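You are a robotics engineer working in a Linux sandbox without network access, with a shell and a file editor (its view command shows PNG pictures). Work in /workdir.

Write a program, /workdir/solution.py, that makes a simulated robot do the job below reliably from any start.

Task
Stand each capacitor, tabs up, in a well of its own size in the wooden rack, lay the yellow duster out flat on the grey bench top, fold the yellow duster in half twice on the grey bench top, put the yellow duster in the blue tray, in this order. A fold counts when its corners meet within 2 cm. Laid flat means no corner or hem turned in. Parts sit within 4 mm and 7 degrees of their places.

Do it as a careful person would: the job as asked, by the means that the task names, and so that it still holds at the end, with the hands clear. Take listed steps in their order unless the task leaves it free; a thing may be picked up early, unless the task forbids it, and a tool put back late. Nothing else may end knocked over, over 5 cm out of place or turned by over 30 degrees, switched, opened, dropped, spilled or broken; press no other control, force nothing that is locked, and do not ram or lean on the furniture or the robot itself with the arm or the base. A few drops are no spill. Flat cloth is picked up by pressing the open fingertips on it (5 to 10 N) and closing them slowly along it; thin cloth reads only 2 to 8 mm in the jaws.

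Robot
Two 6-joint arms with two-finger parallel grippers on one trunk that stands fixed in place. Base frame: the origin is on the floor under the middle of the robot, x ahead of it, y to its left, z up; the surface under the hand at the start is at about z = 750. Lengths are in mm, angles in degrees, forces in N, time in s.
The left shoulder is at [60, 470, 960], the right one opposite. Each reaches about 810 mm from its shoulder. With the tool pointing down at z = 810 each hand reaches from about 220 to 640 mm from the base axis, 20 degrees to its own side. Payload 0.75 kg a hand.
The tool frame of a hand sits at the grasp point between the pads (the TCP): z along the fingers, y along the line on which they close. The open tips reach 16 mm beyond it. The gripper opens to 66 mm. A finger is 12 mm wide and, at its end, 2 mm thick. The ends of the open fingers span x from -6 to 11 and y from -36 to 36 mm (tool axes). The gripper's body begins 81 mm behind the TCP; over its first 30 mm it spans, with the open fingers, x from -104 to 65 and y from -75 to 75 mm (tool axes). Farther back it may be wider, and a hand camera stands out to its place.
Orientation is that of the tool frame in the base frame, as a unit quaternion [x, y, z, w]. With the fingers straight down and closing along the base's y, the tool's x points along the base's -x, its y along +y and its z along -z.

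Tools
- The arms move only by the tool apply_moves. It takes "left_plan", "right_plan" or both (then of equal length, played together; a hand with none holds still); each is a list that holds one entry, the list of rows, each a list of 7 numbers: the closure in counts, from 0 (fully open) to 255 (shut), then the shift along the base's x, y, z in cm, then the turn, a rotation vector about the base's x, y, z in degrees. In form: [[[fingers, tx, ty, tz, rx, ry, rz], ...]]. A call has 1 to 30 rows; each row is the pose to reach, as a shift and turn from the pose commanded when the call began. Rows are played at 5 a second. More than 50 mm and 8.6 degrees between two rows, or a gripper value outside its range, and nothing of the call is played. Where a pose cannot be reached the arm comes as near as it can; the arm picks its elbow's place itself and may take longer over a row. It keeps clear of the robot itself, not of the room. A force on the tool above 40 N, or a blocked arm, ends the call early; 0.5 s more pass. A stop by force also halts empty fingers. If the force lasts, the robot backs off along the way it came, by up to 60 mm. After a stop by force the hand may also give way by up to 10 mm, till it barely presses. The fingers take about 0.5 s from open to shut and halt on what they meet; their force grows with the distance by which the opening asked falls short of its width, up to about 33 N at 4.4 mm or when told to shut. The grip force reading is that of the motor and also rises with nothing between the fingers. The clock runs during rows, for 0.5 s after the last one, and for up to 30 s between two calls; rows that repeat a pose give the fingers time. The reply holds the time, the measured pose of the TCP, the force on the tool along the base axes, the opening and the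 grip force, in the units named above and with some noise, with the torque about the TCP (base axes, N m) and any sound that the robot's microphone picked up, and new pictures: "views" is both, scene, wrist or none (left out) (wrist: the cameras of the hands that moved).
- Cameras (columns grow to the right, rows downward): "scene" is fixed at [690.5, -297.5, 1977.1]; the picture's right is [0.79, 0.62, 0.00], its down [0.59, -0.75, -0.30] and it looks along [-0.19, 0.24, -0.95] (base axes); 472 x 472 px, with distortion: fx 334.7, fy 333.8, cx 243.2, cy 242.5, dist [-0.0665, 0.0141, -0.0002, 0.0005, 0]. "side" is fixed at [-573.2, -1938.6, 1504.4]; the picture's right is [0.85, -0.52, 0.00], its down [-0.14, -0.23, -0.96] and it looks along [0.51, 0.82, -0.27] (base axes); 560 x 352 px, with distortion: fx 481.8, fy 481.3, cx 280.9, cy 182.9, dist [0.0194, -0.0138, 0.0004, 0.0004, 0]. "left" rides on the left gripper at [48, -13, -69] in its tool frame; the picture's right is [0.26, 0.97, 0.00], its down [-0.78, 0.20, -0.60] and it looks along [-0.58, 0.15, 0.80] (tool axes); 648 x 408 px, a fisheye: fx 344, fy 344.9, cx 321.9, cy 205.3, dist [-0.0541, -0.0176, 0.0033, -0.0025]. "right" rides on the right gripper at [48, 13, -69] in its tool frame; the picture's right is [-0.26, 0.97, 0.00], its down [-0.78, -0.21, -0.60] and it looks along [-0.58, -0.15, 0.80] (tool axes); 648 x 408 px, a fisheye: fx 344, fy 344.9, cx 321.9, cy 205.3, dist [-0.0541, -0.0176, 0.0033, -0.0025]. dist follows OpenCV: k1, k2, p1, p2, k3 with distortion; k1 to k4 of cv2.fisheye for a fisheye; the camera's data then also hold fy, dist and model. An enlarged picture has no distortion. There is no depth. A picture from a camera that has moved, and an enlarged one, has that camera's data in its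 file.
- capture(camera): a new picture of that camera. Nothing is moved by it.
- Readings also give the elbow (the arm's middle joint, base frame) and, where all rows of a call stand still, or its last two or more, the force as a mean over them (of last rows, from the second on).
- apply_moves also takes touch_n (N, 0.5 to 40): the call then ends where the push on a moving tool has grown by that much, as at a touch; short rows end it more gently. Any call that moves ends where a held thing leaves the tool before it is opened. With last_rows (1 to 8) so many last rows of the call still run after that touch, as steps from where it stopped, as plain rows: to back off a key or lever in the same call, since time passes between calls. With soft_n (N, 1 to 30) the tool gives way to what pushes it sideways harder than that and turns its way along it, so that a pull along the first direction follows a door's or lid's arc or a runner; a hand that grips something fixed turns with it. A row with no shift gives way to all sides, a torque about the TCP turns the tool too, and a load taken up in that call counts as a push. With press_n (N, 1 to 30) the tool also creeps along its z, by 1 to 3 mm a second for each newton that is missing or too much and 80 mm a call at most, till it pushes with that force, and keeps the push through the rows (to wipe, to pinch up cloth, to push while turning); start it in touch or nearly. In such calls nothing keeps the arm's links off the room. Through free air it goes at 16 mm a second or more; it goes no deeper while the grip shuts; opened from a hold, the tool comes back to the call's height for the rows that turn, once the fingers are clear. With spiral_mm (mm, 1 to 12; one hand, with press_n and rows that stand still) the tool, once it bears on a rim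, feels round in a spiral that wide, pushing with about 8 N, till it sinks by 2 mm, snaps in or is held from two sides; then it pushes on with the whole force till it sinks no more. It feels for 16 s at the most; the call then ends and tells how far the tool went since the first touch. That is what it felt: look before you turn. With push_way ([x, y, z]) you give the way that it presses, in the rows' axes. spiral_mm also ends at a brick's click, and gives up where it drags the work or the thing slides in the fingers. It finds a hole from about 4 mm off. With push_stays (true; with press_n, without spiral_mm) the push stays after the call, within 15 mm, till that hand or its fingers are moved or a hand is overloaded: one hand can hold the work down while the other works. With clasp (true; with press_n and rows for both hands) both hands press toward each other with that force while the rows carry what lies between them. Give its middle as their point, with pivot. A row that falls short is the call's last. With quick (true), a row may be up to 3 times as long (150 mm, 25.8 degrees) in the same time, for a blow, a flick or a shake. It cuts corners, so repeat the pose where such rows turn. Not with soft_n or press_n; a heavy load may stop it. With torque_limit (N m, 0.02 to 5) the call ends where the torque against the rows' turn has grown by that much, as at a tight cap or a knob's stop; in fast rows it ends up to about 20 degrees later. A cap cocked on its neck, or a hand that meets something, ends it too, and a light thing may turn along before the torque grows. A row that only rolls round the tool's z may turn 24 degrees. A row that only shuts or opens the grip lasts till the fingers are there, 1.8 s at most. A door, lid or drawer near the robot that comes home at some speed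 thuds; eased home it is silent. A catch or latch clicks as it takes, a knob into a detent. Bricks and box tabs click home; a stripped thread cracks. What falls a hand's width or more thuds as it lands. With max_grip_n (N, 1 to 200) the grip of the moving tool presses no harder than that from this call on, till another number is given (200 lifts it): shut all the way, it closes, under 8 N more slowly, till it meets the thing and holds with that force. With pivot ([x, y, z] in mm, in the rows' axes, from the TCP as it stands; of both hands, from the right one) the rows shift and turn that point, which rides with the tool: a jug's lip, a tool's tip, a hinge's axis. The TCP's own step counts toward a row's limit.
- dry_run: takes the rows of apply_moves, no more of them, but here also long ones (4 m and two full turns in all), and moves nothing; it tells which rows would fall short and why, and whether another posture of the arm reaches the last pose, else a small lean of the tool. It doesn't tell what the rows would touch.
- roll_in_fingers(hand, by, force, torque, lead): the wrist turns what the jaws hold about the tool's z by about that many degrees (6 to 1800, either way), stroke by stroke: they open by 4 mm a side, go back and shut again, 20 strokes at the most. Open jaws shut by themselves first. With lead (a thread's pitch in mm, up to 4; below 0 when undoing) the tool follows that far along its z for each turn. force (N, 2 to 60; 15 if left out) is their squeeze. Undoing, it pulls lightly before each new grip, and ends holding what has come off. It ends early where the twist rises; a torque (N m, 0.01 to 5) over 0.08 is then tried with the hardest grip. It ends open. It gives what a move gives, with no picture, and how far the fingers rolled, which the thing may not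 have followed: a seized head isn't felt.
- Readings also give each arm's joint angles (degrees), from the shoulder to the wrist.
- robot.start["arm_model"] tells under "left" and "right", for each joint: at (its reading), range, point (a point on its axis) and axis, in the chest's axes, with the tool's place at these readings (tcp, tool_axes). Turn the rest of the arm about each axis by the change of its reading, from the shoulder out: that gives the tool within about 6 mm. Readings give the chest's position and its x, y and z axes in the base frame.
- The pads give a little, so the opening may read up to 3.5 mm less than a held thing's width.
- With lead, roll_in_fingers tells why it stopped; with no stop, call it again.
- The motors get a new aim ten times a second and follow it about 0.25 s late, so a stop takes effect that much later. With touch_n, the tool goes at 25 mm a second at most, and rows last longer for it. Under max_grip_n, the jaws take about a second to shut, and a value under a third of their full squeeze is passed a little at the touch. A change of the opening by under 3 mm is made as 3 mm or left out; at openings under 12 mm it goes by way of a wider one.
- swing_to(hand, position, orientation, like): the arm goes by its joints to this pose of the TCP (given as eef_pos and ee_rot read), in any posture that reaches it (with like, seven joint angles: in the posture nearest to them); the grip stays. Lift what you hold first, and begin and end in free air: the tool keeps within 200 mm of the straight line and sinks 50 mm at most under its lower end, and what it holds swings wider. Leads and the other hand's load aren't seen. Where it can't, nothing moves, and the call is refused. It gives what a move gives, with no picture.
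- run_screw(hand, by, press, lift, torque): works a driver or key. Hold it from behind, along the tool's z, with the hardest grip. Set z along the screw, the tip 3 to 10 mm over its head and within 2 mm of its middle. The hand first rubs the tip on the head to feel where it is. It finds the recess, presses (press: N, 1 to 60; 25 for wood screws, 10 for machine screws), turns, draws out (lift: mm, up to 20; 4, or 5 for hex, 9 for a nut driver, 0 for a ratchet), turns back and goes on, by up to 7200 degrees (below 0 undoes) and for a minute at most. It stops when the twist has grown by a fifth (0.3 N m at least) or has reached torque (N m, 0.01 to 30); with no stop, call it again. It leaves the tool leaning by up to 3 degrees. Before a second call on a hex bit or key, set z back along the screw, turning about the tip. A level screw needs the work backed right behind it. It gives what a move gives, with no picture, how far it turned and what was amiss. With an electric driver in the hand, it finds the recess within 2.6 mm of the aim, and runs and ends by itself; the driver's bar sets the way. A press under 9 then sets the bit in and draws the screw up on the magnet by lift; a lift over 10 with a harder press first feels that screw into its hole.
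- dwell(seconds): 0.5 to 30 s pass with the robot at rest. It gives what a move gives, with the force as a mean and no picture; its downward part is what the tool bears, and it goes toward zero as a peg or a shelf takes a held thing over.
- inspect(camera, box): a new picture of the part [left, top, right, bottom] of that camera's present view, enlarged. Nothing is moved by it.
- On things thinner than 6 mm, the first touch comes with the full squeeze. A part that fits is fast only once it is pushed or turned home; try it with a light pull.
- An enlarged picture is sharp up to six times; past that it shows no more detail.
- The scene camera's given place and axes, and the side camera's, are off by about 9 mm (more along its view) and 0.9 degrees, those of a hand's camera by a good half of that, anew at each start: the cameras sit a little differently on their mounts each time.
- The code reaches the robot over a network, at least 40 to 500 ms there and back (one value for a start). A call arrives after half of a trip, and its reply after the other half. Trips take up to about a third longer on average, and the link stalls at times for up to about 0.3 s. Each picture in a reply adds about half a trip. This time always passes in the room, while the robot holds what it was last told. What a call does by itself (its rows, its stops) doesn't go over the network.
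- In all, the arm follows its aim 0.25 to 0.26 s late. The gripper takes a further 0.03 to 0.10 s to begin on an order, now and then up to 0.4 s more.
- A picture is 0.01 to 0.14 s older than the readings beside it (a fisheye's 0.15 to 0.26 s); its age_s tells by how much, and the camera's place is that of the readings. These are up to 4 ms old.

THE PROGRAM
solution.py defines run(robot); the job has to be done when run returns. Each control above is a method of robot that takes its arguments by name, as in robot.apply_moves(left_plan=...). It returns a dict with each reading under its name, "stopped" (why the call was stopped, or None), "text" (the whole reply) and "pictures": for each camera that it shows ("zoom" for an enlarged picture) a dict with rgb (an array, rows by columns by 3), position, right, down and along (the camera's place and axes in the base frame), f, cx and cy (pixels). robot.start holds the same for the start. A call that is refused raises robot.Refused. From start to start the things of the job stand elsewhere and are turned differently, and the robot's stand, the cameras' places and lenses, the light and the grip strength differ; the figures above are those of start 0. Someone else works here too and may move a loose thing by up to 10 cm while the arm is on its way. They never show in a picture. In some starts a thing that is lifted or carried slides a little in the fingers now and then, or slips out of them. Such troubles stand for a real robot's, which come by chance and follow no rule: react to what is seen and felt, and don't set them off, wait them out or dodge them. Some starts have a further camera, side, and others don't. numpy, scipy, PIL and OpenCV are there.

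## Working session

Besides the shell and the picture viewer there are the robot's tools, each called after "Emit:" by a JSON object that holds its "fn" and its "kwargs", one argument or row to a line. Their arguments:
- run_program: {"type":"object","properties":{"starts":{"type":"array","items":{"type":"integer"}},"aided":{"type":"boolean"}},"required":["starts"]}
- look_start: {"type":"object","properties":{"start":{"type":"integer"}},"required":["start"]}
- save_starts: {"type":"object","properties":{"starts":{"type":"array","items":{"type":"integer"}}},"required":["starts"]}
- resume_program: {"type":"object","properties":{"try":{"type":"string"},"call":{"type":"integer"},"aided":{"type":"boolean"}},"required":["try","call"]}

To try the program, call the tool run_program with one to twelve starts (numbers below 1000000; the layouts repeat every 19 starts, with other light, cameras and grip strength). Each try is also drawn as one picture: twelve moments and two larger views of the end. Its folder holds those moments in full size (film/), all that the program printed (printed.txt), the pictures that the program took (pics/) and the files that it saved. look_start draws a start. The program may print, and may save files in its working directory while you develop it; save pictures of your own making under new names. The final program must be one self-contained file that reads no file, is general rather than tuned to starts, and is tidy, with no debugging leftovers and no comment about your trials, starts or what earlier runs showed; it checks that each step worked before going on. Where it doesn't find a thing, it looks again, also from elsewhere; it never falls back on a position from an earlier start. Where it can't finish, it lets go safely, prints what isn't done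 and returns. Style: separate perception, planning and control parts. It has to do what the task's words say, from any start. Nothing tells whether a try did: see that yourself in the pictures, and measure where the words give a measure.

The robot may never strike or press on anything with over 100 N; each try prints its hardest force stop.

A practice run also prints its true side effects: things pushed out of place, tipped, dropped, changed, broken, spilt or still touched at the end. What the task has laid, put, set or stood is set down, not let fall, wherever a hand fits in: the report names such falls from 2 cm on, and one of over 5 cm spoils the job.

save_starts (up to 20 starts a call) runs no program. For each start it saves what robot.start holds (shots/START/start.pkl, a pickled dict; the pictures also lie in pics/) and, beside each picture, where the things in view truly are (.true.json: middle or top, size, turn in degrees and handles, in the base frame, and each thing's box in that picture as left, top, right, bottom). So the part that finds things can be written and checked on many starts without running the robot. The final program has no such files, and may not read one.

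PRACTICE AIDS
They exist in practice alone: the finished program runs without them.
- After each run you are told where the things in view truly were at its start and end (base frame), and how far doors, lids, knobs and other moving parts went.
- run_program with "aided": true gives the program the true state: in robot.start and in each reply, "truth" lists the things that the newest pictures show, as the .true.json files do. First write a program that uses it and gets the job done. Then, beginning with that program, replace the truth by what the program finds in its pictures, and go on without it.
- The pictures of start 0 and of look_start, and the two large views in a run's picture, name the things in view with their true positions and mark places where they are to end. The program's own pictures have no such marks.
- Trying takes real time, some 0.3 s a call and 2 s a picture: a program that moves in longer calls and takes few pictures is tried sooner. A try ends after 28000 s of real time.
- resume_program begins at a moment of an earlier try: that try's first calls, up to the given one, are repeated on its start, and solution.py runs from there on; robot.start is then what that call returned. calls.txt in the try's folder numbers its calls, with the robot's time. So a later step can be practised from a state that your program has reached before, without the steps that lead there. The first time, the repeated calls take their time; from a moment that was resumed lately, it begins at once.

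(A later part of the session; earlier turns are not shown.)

```bash
cd /workdir && ls && wc -l src/*.py
```

```text
an1.py
an10.py
an11.py
an12.py
an13.py
an14.py
an15.py
an16.py
an17.py
an18.py
an19.py
an2.py
an20.py
an21.py
an22.py
an23.py
an24.py
an25.py
an26.py
an3.py
an4.py
an5.py
an6.py
an7.py
an8.py
an9.py
build.py
cal.pkl
cal_0.pkl
cal_12.pkl
dev_c1.py
dev_caps.py
dev_common.py
dev_ctl.py
dev_d1.py
dev_p1.py
dev_survey.py
geo.py
lib.py
mont.py
off.py
pics
runs
shots
solution.py
src
start0
v
   52 src/a_head.py
  284 src/b_geometry.py
  303 src/c_perception.py
  171 src/d_capacitors.py
   92 src/f_calibration.py
  255 src/g_planning.py
  237 src/h_control.py
  104 src/j_survey.py
  185 src/k_racking.py
 1683 total
```

```bash
cd /workdir && cat src/a_head.py src/b_geometry.py
```

```text
"""Rack the capacitors, lay the duster out flat, fold it twice and put it in the tray.

Parts of this file: geometry, perception, calibration, planning, control, and the job itself.
Lengths are in mm. Angles are in radians unless a name or a comment says degrees. Poses are 4 x 4 matrices.
"""
import copy
import itertools
from dataclasses import dataclass, field

import cv2
import numpy as np
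from scipy.ndimage import map_coordinates
from scipy.optimize import least_squares
from scipy.spatial.transform import Rotation

BENCH_Z = 750.0
BENCH_SIZE = np.array([680.0, 1040.0])
WALL_GAP = 15.0                              # between the bench's left edge and the wall
RACK_SIZE = np.array([230.0, 130.0, 28.0])
RACK_TOP_Z = BENCH_Z + RACK_SIZE[2]
LABEL_SIZE, LABEL_Y = (26.0, 9.0), -55.6     # the coloured mark before each pair of wells
WELL_DEPTH = 20.0
WELL_PLAY = 0.3                              # a well's radius less that of its capacitor
TRAY_SIZE = np.array([280.0, 230.0, 30.0])
TRAY_FLOOR_Z = BENCH_Z + 4.0
CARD_SIZE = np.array([193.0, 420.0, 265.0])  # the instruction card, which stands like a tent
CARD_RIDGE = 135.0                           # behind its front foot
TAB_HEIGHT = 9.0
TIP_REACH = 16.0                             # of the fingertips beyond the TCP
FULL_OPENING = 66.0
PAD = np.array([2.0, 0.0, 8.0])              # where the fingers bear on a rigid thing, in the tool frame
UP = np.array([0.0, 0.0, 1.0])


@dataclass(frozen=True)
class Kind:
    """A size of capacitor, and the place of its two wells along the rack."""
    name: str
    radius: float
    height: float
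    lid: float                               # radius of the dark disc that bears the tabs
    well_x: float


KINDS = (Kind('blue', 12.5, 55.0, 10.2, -87.5), Kind('white', 15.0, 62.0, 12.7, -33.5),
         Kind('silver', 17.5, 70.0, 15.2, 24.5), Kind('black', 20.0, 76.7, 20.0, 86.5))
WELLS = tuple((kind, np.array([kind.well_x, y, 0.0])) for kind in KINDS for y in (35.5, -22.5))


class Trouble(Exception):
    """A step could not be done."""


# ======================================================================================================
# Geometry
# ======================================================================================================

def unit(vector):
    vector = np.asarray(vector, float)
    return vector / (np.linalg.norm(vector, axis=-1, keepdims=True) + 1e-12)


def turn(rotation_vector):
    return cv2.Rodrigues(np.asarray(rotation_vector, float))[0]


def turn_vector(matrix):
    return Rotation.from_matrix(matrix).as_rotvec()


def nearest_turn(matrix):
    u, _, vt = np.linalg.svd(np.asarray(matrix, float))
    return u @ vt


def make_pose(position=(0, 0, 0), axes=np.eye(3)):
    pose = np.eye(4)
    pose[:3, :3], pose[:3, 3] = axes, position
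    return pose


def small_pose(change):
    """The pose of a shift (mm) and a rotation vector (degrees)."""
    return make_pose(change[:3], turn(np.radians(change[3:6])))


def pose_change(pose):
    return np.r_[pose[:3, 3], np.degrees(turn_vector(pose[:3, :3]))]


def level_pose(x, y, z, yaw):
    return make_pose((x, y, z), turn((0, 0, yaw)))


def yaw_of(pose):
    return np.arctan2(pose[1, 0], pose[0, 0])


def inverse(pose):
    return make_pose(-pose[:3, :3].T @ pose[:3, 3], pose[:3, :3].T)


def carry(pose, points):
    return np.asarray(points, float) @ pose[:3, :3].T + pose[:3, 3]


def shifted(pose, shift):
    return make_pose(pose[:3, 3] + shift, pose[:3, :3])


def lifted(pose, height):
    return shifted(pose, height * UP)


def blend(first, second, share):
    swing = turn_vector(second[:3, :3] @ first[:3, :3].T)
    return make_pose(first[:3, 3] + share * (second[:3, 3] - first[:3, 3]), turn(share * swing) @ first[:3, :3])


def tool_axes(yaw=0.0, lean=0.0, roll=0.0):
    """Fingers down with the camera facing `yaw`, the tips swung forward by `lean` and to the left by `roll` (degrees)."""
    yaw, lean, roll = np.radians([yaw, lean, roll])
    return turn((0, 0, yaw)) @ turn((0, -lean, 0)) @ turn((roll, 0, 0)) @ np.diag([-1.0, 1.0, -1.0])


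def heading(angle):
    return np.stack([np.cos(angle), np.sin(angle), np.zeros_like(angle)], -1)


def bearing(vector):
    return np.arctan2(vector[1], vector[0])


def wrapped(angle, period=2 * np.pi):
    return (angle + period / 2) % period - period / 2


def at_height(points, z):
    points = np.asarray(points, float)
    return np.concatenate([points[..., :2], np.broadcast_to(z, points.shape[:-1])[..., None]], -1)


def flat_distance(first, second):
    return np.linalg.norm(np.asarray(first)[..., :2] - np.asarray(second)[..., :2], axis=-1)


def box_corners(size):
    """The four corners of a rectangle about the origin, anticlockwise."""
    return np.array([[1, 1, 0], [-1, 1, 0], [-1, -1, 0], [1, -1, 0]]) * np.r_[size[:2], 0] / 2


def outside(gaps):
    """Signed distance from a solid, given the distances past each of its perpendicular faces."""
    return np.linalg.norm(np.maximum(gaps, 0), axis=-1) + np.minimum(gaps.max(-1), 0)


class View:
    """A picture and the camera that took it; `pose` has the picture's right, down and along as its axes."""

    def __init__(self, picture):
        self.rgb = np.asarray(picture['rgb'], np.float32)
        axes = nearest_turn(np.array([picture['right'], picture['down'], picture['along']]).T)
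        self.pose = make_pose(picture['position'], axes)
        self.focal = np.array([picture['f'], picture.get('fy', picture['f'])])
        self.centre = np.array([picture['cx'], picture['cy']])
        self.model = picture.get('model')
        self.dist = np.asarray(picture.get('dist', ()), float)
        self.size = np.array(self.rgb.shape[1::-1])

    @property
    def position(self):
        return self.pose[:3, 3]

    def placed(self, pose):
        view = copy.copy(self)
        view.pose = pose
        return view

    def _distort(self, local):
        k = self.dist
        if self.model == 'fisheye':
            radius = np.hypot(local[..., 0], local[..., 1]) + 1e-9
            angle = np.arctan2(radius, local[..., 2])
            a2 = np.minimum(angle, 1.25) ** 2
            return local[..., :2] * (angle * (1 + a2 * (k[0] + a2 * (k[1] + a2 * (k[2] + a2 * k[3])))) / radius)[..., None]
        flat = local[..., :2] / np.maximum(local[..., 2:], 1e-3)
        if self.model is None:
            return flat
        x, y = flat[..., 0], flat[..., 1]
        r2 = np.minimum(x * x + y * y, 2.0)
        gain = 1 + r2 * (k[0] + r2 * (k[1] + r2 * k[4]))
        return np.stack([x * gain + 2 * k[2] * x * y + k[3] * (r2 + 2 * x * x),
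                         y * gain + k[2] * (r2 + 2 * y * y) + 2 * k[3] * x * y], -1)

    def project(self, points):
        local = (np.asarray(points, float) - self.position) @ self.pose[:3, :3]
        return self._distort(local) * self.focal + self.centre

    def rays(self, pixels):
        wanted = (np.asarray(pixels, float) - self.centre) / self.focal
        guess = wanted.copy()
        for _ in range(12):
            if self.model == 'fisheye':
                angle = np.linalg.norm(guess, axis=-1, keepdims=True) + 1e-9
                local = np.concatenate([guess / angle * np.sin(angle), np.cos(angle)], -1)
            else:
                local = at_height(guess, 1.0)
            guess = guess + wanted - self._distort(local)
        return unit(local) @ self.pose[:3, :3].T

    def on_level(self, pixels, z):
        rays = self.rays(pixels)
        return self.position + rays * ((z - self.position[2]) / np.minimum(rays[..., 2], -1e-3))[..., None]

    def shows(self, points, margin=2):
        pixels = self.project(points)
        return np.all((pixels >= margin) & (pixels <= self.size - 1 - margin), -1)

    def sample(self, points, image=None):
        """The image's values at a two-dimensional array of points; zero outside of the picture."""
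        pixels = np.clip(self.project(points), -9, 9999).astype(np.float32)
        image = self.rgb if image is None else np.asarray(image, np.float32)
        return cv2.remap(image, pixels[..., 0], pixels[..., 1], cv2.INTER_LINEAR)

    def covered_by(self, points):
        """Mask of the picture's part within the outline of these points."""
        mask = np.zeros(self.rgb.shape[:2], np.uint8)
        pixels = np.clip(self.project(points), -5000, 5000).reshape(-1, 2)
        cv2.fillConvexPoly(mask, cv2.convexHull(np.round(pixels).astype(np.int32)), 1)
        return mask > 0

    def box_round(self, points, least=40):
        """A square part of the picture that holds these points, as far as it can."""
        pixels = np.clip(self.project(points).reshape(-1, 2), 0, self.size)
        half = np.clip(np.ptp(pixels, axis=0).max() / 2, least, self.size.min() / 2 - 1)
        middle = np.clip((pixels.min(0) + pixels.max(0)) / 2, half, self.size - half)
        return [int(value) for value in np.r_[middle - half, middle + half]]


class Grid:
    """A level raster of points; columns run along its own x and rows along its own y."""

    def __init__(self, pose, size, step):
        self.pose, self.step = pose, step
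        self.half = np.round(np.asarray(size[:2], float) / 2 / step)
        x, y = np.meshgrid(*(np.arange(-half, half + 1) * step for half in self.half))
        self.local = np.stack([x, y, np.zeros_like(x)], -1)
        self.points = carry(pose, self.local)

    def point(self, cells):
        return carry(self.pose, at_height((np.asarray(cells, float) - self.half) * self.step, 0.0))

    def cell(self, points):
        return carry(inverse(self.pose), points)[..., :2] / self.step + self.half


class Chain:
    """The six moving joints of an arm, as the robot describes them."""
    JOINTS = [0, 1, 3, 4, 5, 6]

    def __init__(self, model, chest):
        self.zero = np.radians(np.array(model['at'])[self.JOINTS])
        self.limits = np.radians(np.array(model['range'])[self.JOINTS])
        self.points = np.array(model['point'])[self.JOINTS] + chest
        self.axes = unit(np.array(model['axis'])[self.JOINTS])
        self.tool = make_pose(np.array(model['tcp']) + chest, nearest_turn(np.array(model['tool_axes']).T))
        self.shoulder = self.points[1]

    def forward(self, joints):
        """The tool's pose, the Jacobian and a point on each joint's axis."""
        pose, axes, points = np.eye(4), np.empty((6, 3)), np.empty((6, 3))
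        for i in range(6):
            axes[i], points[i] = pose[:3, :3] @ self.axes[i], carry(pose, self.points[i])
            swing = turn(self.axes[i] * (joints[i] - self.zero[i]))
            pose = pose @ make_pose(self.points[i] - swing @ self.points[i], swing)
        pose = pose @ self.tool
        return pose, np.vstack([np.cross(axes, pose[:3, 3] - points).T, axes.T]), points

    def pose(self, joints):
        return self.forward(joints)[0]

    def weight_torques(self, joints):
        """Roughly what each joint bears of the arm's own weight (N m)."""
        _, jacobian, points = self.forward(joints)
        links = ((1, 1.3, (points[1] + points[2]) / 2), (2, 1.2, (points[2] + points[4]) / 2),
                 (3, 0.6, points[4]), (4, 1.0, points[5]))
        torques = np.zeros(6)
        for last, mass, middle in links:
            moments = np.cross((middle - points[:last + 1]) / 1000, -9.81 * mass * UP)
            torques[:last + 1] += np.sum(moments * jacobian[3:, :last + 1].T, 1)
        return torques

    def backward(self, pose, seed):
        """The joints near `seed` that give this pose, or None."""
        joints = np.array(seed, float)
        for _ in range(40):
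            reached, jacobian, _ = self.forward(joints)
            miss = np.r_[pose[:3, 3] - reached[:3, 3], 200 * turn_vector(pose[:3, :3] @ reached[:3, :3].T)]
            if np.abs(miss).max() < 0.02:
                return joints
            jacobian[3:] *= 200
            step = np.linalg.solve(jacobian.T @ jacobian + 4 * np.eye(6), jacobian.T @ miss)
            joints += step * min(1.0, 0.4 / np.abs(step).max())
        return None

    def direct(self, pose):
        """The joints for this pose with the elbow up and the wrist bent down, or None; limits aren't checked."""
        wrist = carry(pose @ inverse(self.tool), self.points[4])
        upper, fore = self.points[2] - self.shoulder, self.points[4] - self.points[2]
        lengths = np.linalg.norm(upper), np.linalg.norm(fore), np.linalg.norm(wrist - self.shoulder)
        if not 60 < lengths[2] < lengths[0] + lengths[1] - 1:
            return None

        def slopes(a, b, reach):
            rise = np.arcsin(reach[2] / np.linalg.norm(reach))
            c = np.linalg.norm(reach)
            return rise + np.arccos((a * a + c * c - b * b) / (2 * a * c)), np.arccos((a * a + b * b - c * c) / (2 * a * b))

        was, now = self.points[4] - self.shoulder, wrist - self.shoulder
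        (raised_was, bend_was), (raised, bend) = slopes(*lengths[:2], was), slopes(*lengths[:2], now)
        joints = self.zero.copy()
        joints[:3] += [wrapped(bearing(now) - bearing(was)) * self.axes[0, 2], raised_was - raised, bend_was - bend]
        joints[3:] = 0.0
        straight, jacobian, _ = self.forward(joints)
        roll, pitch, spin = jacobian[3:, 3:].T
        frame = np.array([roll, pitch, np.cross(roll, pitch)]).T
        wanted = nearest_turn(frame.T @ pose[:3, :3] @ straight[:3, :3].T @ frame)
        bent = np.arccos(np.clip(wanted[0, 0], -1, 1))
        joints[3:] = (np.arctan2(wanted[1, 0], -wanted[2, 0]), bent,
                      np.arctan2(wanted[0, 1], wanted[0, 2]) * np.sign(roll @ spin))
        return self.backward(pose, joints)

    def margin(self, joints):
        """How far the nearest joint is from its limit."""
        return min(np.min(joints - self.limits[:, 0]), np.min(self.limits[:, 1] - joints))
```

```bash
cd /workdir && cat src/c_perception.py
```

```text
# ======================================================================================================
# Perception: colours, edges, and the fixed things
# ======================================================================================================

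GREY = 128.0                                  # pictures are balanced to show the bench at this level
FINGER_LEVEL = 90.0
FINGER_CORNER = np.array([7.0, 33.3, 16.0])   # of an open finger, in the tool frame


def bench_colour(view, former=None):
    """The colour in which this picture shows the bench top, or `former` if it shows too little of it."""
    colours = view.sample(Grid(level_pose(560, 115, BENCH_Z, 0), (600, 960), 6).points).reshape(-1, 3)
    colours = colours[colours.min(1) > 50] if former is None else view.rgb[::4, ::4].reshape(-1, 3)
    guess = np.array([0.99, 1.0, 0.92]) if former is None else former / former[1]
    colours = colours[(colours[:, 1] > 70) & (colours[:, 1] < 225)]
    for tolerance in ((0.13, 0.06, 0.035) if former is None else (0.035,)):
        alike = colours[np.abs(colours / colours[:, 1:2] - guess).max(1) < tolerance]
        if len(alike) < 300:
            return guess * GREY if former is None else former
        colour = np.median(alike, 0)
        guess = colour / colour[1]
    return colour if former is None else former / former[1] * colour[1]


def ramp(value, low, high):
    return np.clip((value - low) / (high - low), 0, 1)


def shares(rgb):
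    """Green and blue as shares of red."""
    return rgb[..., 1] / (rgb[..., 0] + 1), rgb[..., 2] / (rgb[..., 0] + 1)


def bright_wood(rgb):
    green, blue = shares(rgb)
    return ramp(rgb[..., 0], 95, 135) * ramp(-np.abs(blue - 0.53), -0.2, -0.12) * ramp(-np.abs(green - 0.77), -0.14, -0.08)


def bench_grey(rgb):
    level = rgb.mean(-1)
    return ramp(-np.ptp(rgb, axis=-1) / (level + 1), -0.075, -0.04) * ramp(level, 65, 90) * ramp(-level, -190, -165)


def blueness(rgb):
    return (rgb[..., 2] - rgb[..., 0]) / (rgb[..., 2] + rgb[..., 0] + 20)


def smooth(image, sigma):
    return cv2.GaussianBlur(np.asarray(image, np.float32), (0, 0), sigma)


def softened(misses, scale):
    """Misses whose squares grow only slowly past `scale`, so that stray ones count little."""
    return np.sign(misses) * scale * np.sqrt(np.log1p((misses / scale) ** 2))


def values_at(image, pixels, outside=np.nan):
    where = [pixels[..., 1], pixels[..., 0]]
    if image.ndim == 2:
        return map_coordinates(np.asarray(image, np.float32), where, order=1, cval=outside)
    return np.stack([values_at(image[..., i], pixels, outside) for i in range(image.shape[2])], -1)


@dataclass
class Edges:
    """Where a picture shows the edges of a model."""
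    pixels: np.ndarray
    normals: np.ndarray
    found: np.ndarray
    before: np.ndarray
    after: np.ndarray

    def misses(self, view, points):
        return np.sum((view.project(points[self.found]) - self.pixels[self.found]) * self.normals[self.found], 1)


def snap_to_edges(view, points, tangents, outwards, reach, step_of, least):
    """Searches `reach` mm across each model edge for the greatest `step_of(inner colour, outer colour)`."""
    pixels = view.project(points)
    along = unit(view.project(points + 0.3 * tangents) - pixels)
    normals = np.stack([along[:, 1], -along[:, 0]], 1)
    normals *= np.sign(np.sum(normals * (view.project(points + 0.3 * outwards) - pixels), 1))[:, None]
    span = max(2.0, reach * view.focal[0] / np.median(np.linalg.norm(points - view.position, axis=1)))
    offsets = np.arange(-span - 1, span + 1.01, 0.25)
    profiles = values_at(smooth(view.rgb, 0.6), pixels[:, None] + offsets[:, None] * normals[:, None])
    inside = ~np.isnan(profiles).any((1, 2))
    profiles = np.nan_to_num(profiles)
    steps = step_of(profiles[:, :-8], profiles[:, 8:])
    best, rows = steps.argmax(1), np.arange(len(points))
    found = inside & (best > 0) & (best < steps.shape[1] - 1) & (steps[rows, best] > least)
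    best = np.clip(best, 1, steps.shape[1] - 2)
    low, top, high = (steps[rows, best + i] for i in (-1, 0, 1))
    offset = offsets[best + 4] + 0.25 * np.clip(0.5 * (low - high) / (low - 2 * top + high - 1e-9), -1, 1)
    return Edges(pixels + offset[:, None] * normals, normals, found, profiles[rows, best], profiles[rows, best + 8])


def circle(radius, count):
    """Points, tangents and outward directions."""
    outwards = heading(np.arange(count) * 2 * np.pi / count)
    return radius * outwards, np.cross(UP, outwards), outwards


def outline(corners, spacing, trim):
    """Points, tangents and outward directions along the sides of an anticlockwise polygon."""
    points, tangents = [], []
    for first, second in zip(corners, np.roll(corners, -1, 0)):
        lengths = np.arange(trim, np.linalg.norm(second - first) - trim, spacing)
        points.append(first + lengths[:, None] * unit(second - first))
        tangents.append(np.tile(unit(second - first), (len(lengths), 1)))
    tangents = np.vstack(tangents)
    return np.vstack(points), tangents, np.cross(tangents, UP)


def best_match(view, evidence, template, guess, span, yaws):
    """The level pose near `guess` at which `template`, a Grid with weights, gathers the most evidence."""
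    grid, weights = template
    best = (-np.inf, None)
    for yaw in yaws:
        area = Grid(guess @ level_pose(0, 0, 0, yaw), 2 * grid.half * grid.step + 2 * span, grid.step)
        scores = cv2.matchTemplate(view.sample(area.points, evidence), weights.astype(np.float32), cv2.TM_CCORR)
        _, score, _, cell = cv2.minMaxLoc(scores)
        if score > best[0]:
            best = (score, make_pose(area.point(np.array(cell) + grid.half), area.pose[:3, :3]))
    return best[0] / np.abs(weights).sum(), best[1]


def within(points, size, grow=0.0):
    return np.all(np.abs(points[..., :2]) < np.asarray(size[:2]) / 2 + grow, -1)


def rack_template(step):
    grid = Grid(np.eye(4), RACK_SIZE + 30, step)
    weights = np.where(within(grid.local, RACK_SIZE), 1.0, -1.0)
    for kind, centre in WELLS:
        weights[flat_distance(grid.local, centre) < kind.radius] = -2.0
    return grid, weights


def rack_edges():
    """Points, tangents and directions toward the wood, and what each lies on: a well, a label, the top or the foot."""
    parts = [(*circle(kind.radius + WELL_PLAY, 40), centre, 'well') for kind, centre in WELLS]
    parts += [(*outline(box_corners(LABEL_SIZE), 2.4, 1.7), (kind.well_x, LABEL_Y, 0), 'label') for kind in KINDS]
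    points, tangents, outwards = outline(box_corners(RACK_SIZE), 5, 9)
    parts += [(points, tangents, -outwards, -drop * UP, name) for drop, name in ((0, 'top'), (RACK_SIZE[2] - 1, 'foot'))]
    return (np.vstack([part[0] + part[3] for part in parts]), np.vstack([part[1] for part in parts]),
            np.vstack([part[2] for part in parts]), np.concatenate([[part[4]] * len(part[0]) for part in parts]))


def wood_evidence(view, hidden):
    evidence = 2 * bright_wood(smooth(view.rgb, 0.7)) - 1
    return evidence if hidden is None else evidence * ~hidden


def search_rack(view, guess, span, turns, hidden=None):
    """A rough pose of the rack's top within `span` mm and `turns` degrees of `guess`."""
    evidence = wood_evidence(view, hidden)
    _, rough = best_match(view, evidence, rack_template(4), guess, span, np.radians(np.arange(-turns, turns + 1, 4)))
    return best_match(view, evidence, rack_template(2), rough, 8, np.radians(np.arange(-3, 4)))[1]


def aim_at_rack(view, rack, hidden=None):
    """Where a rack of known pose seems to be to a camera that may be turned by some degrees."""
    sight = rack[:3, 3] - view.position
    distance, across = np.linalg.norm(sight), unit(np.cross(rack[:3, 1], sight))
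    screen = make_pose(rack[:3, 3], np.array([across, np.cross(unit(sight), across), unit(sight)]).T)
    grid, (plan, weights) = Grid(np.eye(4), (270, 270), 1.5), rack_template(1)
    rays = carry(screen, grid.local) - view.position
    top = view.position + rays * ((rack[2, 3] - view.position[2]) / np.minimum(rays[..., 2:], -1))
    cells = plan.cell(carry(inverse(rack), top)).astype(np.float32)
    template = cv2.remap(weights.astype(np.float32), cells[..., 0], cells[..., 1], cv2.INTER_LINEAR)
    _, found = best_match(view, wood_evidence(view, hidden), (grid, template), screen, 0.14 * distance + 15, np.radians(np.arange(-8, 9, 2)))
    swing = turn(np.cross(unit(sight), unit(found[:3, 3] - view.position))) @ found[:3, :3] @ screen[:3, :3].T
    return make_pose(view.position + swing @ sight, swing @ rack[:3, :3])


@dataclass
class Sighting:
    """The rack's pose as one picture shows it, the weight of each of its free parts, and how many edge points agree."""
    pose: np.ndarray
    information: np.ndarray
    support: int
    share: float

    @property
    def sure(self):
        return self.support >= 40 and self.share > 0.6 and np.linalg.eigvalsh(self.information)[0] > 0.2


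def fit_rack(view, guess, level, hidden=None):
    """The pose of the rack's top from its edges, or None; with `level` it only shifts and turns on the bench."""
    points, tangents, woodward, parts = rack_edges()
    free = [0, 1, 5] if level else list(range(6))
    pose = guess

    def moved(change):
        full = np.zeros(6)
        full[free] = change[:-1]
        return pose @ small_pose(full)

    def toward_wood(before, after):
        return np.where((parts == 'well')[:, None], (after - before)[..., 0], ((after - before) @ (1.0, 0.0, -1.0)))

    for reach in (8, 5, 3.5, 2.2, 1.4):
        world, inwards = carry(pose, points), woodward @ pose[:3, :3].T
        facing = np.sum(inwards * (world - view.position), 1) > 0
        shown = view.shows(world, 6) & np.select([parts == 'top', parts == 'foot'], [~facing, facing & level], True)
        if hidden is not None:
            shown &= values_at(hidden, view.project(world), 1) < 0.1
        edges = snap_to_edges(view, world, tangents @ pose[:3, :3].T, inwards, reach, toward_wood, 15)
        edges.found &= shown & (shares(edges.after)[1] < 0.78) & ((shares(edges.before)[1] < 0.8) | (parts != 'well'))
        if edges.found.sum() < 30:
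            return None
        trust = np.where(parts == 'foot', 0.4, 1.0)[edges.found]
        fit = least_squares(lambda x: np.r_[trust * (edges.misses(view, carry(moved(x), points)) + x[-1]), 3 * x[-1], 0.01 * x],
                            np.zeros(len(free) + 1), loss='cauchy', f_scale=max(0.3, reach / 6))
        pose = moved(fit.x)
    support = int(np.sum(np.abs(fit.fun[:edges.found.sum()]) < 0.7))
    return Sighting(pose, np.linalg.inv(np.linalg.inv(fit.jac.T @ fit.jac)[:-1, :-1]), support, support / shown.sum())


def find_bench(view):
    """The pose of the bench top's middle."""
    points, _, outwards = outline(box_corners(BENCH_SIZE), 10, 10)
    colours, grey = smooth(view.rgb, 0.7), bench_grey(smooth(view.rgb, 0.7))
    shifts = at_height(np.array(list(itertools.product(np.arange(420, 700, 3.0), np.arange(0, 230, 3.0)))), BENCH_Z)
    inner, outer = (shifts[:, None] + points + side * outwards for side in (-5, 5))
    contrast = ramp(np.linalg.norm(view.sample(inner, colours) - view.sample(outer, colours), axis=-1), 4, 45)
    return make_pose(shifts[np.argmax((contrast * view.sample(inner, grey) * view.shows(outer)).sum(1))])


def find_tray(view, guess, span, turns):
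    """The pose of the middle of the tray's rim, or None."""
    grid = Grid(np.eye(4), TRAY_SIZE + 40, 4)
    weights = np.where(within(grid.local, TRAY_SIZE), 1.0, -1.0)
    evidence = 2 * ramp(blueness(view.rgb), 0.12, 0.25) - 1
    score, pose = best_match(view, evidence, (grid, weights), guess, span, np.radians(np.arange(-turns, turns + 1, 4)))
    if score < 0.15:
        return None
    points, tangents, outwards = outline(box_corners(TRAY_SIZE), 6, 25)
    for reach in (12, 6, 3):
        world, axes = carry(pose, points), pose[:3, :3].T
        edges = snap_to_edges(view, world, tangents @ axes, outwards @ axes, reach,
                              lambda inner, outer: blueness(inner) - blueness(outer), 0.08)
        if edges.found.sum() < 30:
            return None
        # A wall that faces the camera hides the rim's outer edge, and ends at its own foot.
        facing = np.sum(outwards @ axes * (view.position - world), 1) > 0
        seen = points - np.outer(facing, TRAY_SIZE[2] * UP)
        fit = least_squares(lambda x: np.r_[edges.misses(view, carry(pose @ level_pose(x[0], x[1], 0, x[2] / 100),
                                                                      seen + x[3] * outwards)), 0.5 * x[3], 0.01 * x],
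                            np.zeros(4), loss='cauchy', f_scale=0.7)
        pose = pose @ level_pose(fit.x[0], fit.x[1], 0, fit.x[2] / 100)
    return pose


def find_card(view, bench):
    """The pose of the middle of the instruction card's front foot, or None."""
    level = view.rgb.mean(-1)
    paper = ramp(level, 145, 180) * ramp(-np.ptp(view.rgb, axis=-1) / (level + 1), -0.25, -0.17)
    grey = bench_grey(smooth(view.rgb, 0.7))
    across, up = np.array([0, CARD_SIZE[1] / 2, 0]), np.array([CARD_RIDGE, 0, CARD_SIZE[2]])
    u, w = np.linspace(-0.97, 0.97, 28)[:, None], np.linspace(0.03, 0.5, 8)[:, None]
    inner = np.vstack([u * across + 0.015 * up, 0.975 * across + w * up, -0.975 * across + w * up])
    outer = np.vstack([u * across - (10, 0, 0), 1.05 * across + w * up, -1.05 * across + w * up])

    def seen(poses, points, image):
        x, y, yaw = poses.T[:, :, None]
        return view.sample(np.stack([x + np.cos(yaw) * points[:, 0] - np.sin(yaw) * points[:, 1],
                                     y + np.sin(yaw) * points[:, 0] + np.cos(yaw) * points[:, 1],
                                     BENCH_Z + points[:, 2] + 0 * x], -1), image)

    best = np.r_[bench[:2, 3] + (100, 150), 0.0]
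    for spans, steps in (((200, 300, 0.6), (5, 20, 0.04)), ((10, 40, 0.04), (2, 3, 0.01))):
        tries = best + np.array(list(itertools.product(*(np.arange(-a, a + b / 2, b) for a, b in zip(spans, steps)))))
        scores = np.concatenate([(seen(part, inner, paper) * seen(part, outer, grey)).mean(1)
                                 for part in np.array_split(tries, 8)])
        best = tries[scores.argmax()]
    return level_pose(best[0], best[1], BENCH_Z, best[2]) if scores.max() > 0.25 else None


def find_fingertips(views):
    """The pixels of the open fingers' two foremost corners; `views` are in the tool frame, before changing backgrounds."""
    view = views[0]
    brightest = np.max([smooth(each.rgb.max(-1), 0.6) for each in views], 0)
    fine = cv2.resize(brightest, None, fx=4, fy=4, interpolation=cv2.INTER_LINEAR)
    dark = cv2.morphologyEx((fine < FINGER_LEVEL).astype(np.uint8), cv2.MORPH_OPEN, np.ones((3, 3)))
    _, parts = cv2.connectedComponents(dark)
    tips = []
    for side in (-1, 1):
        corner = FINGER_CORNER * (1, side, 1)
        root = np.round(4 * view.project(corner + (0, 12 * side, -22))).astype(int)
        near = parts[max(root[1] - 100, 0):root[1] + 100, max(root[0] - 100, 0):root[0] + 100]
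        if not near.any():
            return None
        pixels = (np.argwhere(parts == np.bincount(near[near > 0]).argmax())[:, ::-1] - 1.5) / 4
        pixels = pixels[np.linalg.norm(pixels - view.project(corner), axis=1) < 70]
        if len(pixels) == 0:
            return None
        forward = unit(view.project(corner + (1, -0.8 * side, 1)) - view.project(corner))
        tips.append(pixels[np.argsort(pixels @ forward)[-8:]].mean(0))
    return np.array(tips)
```

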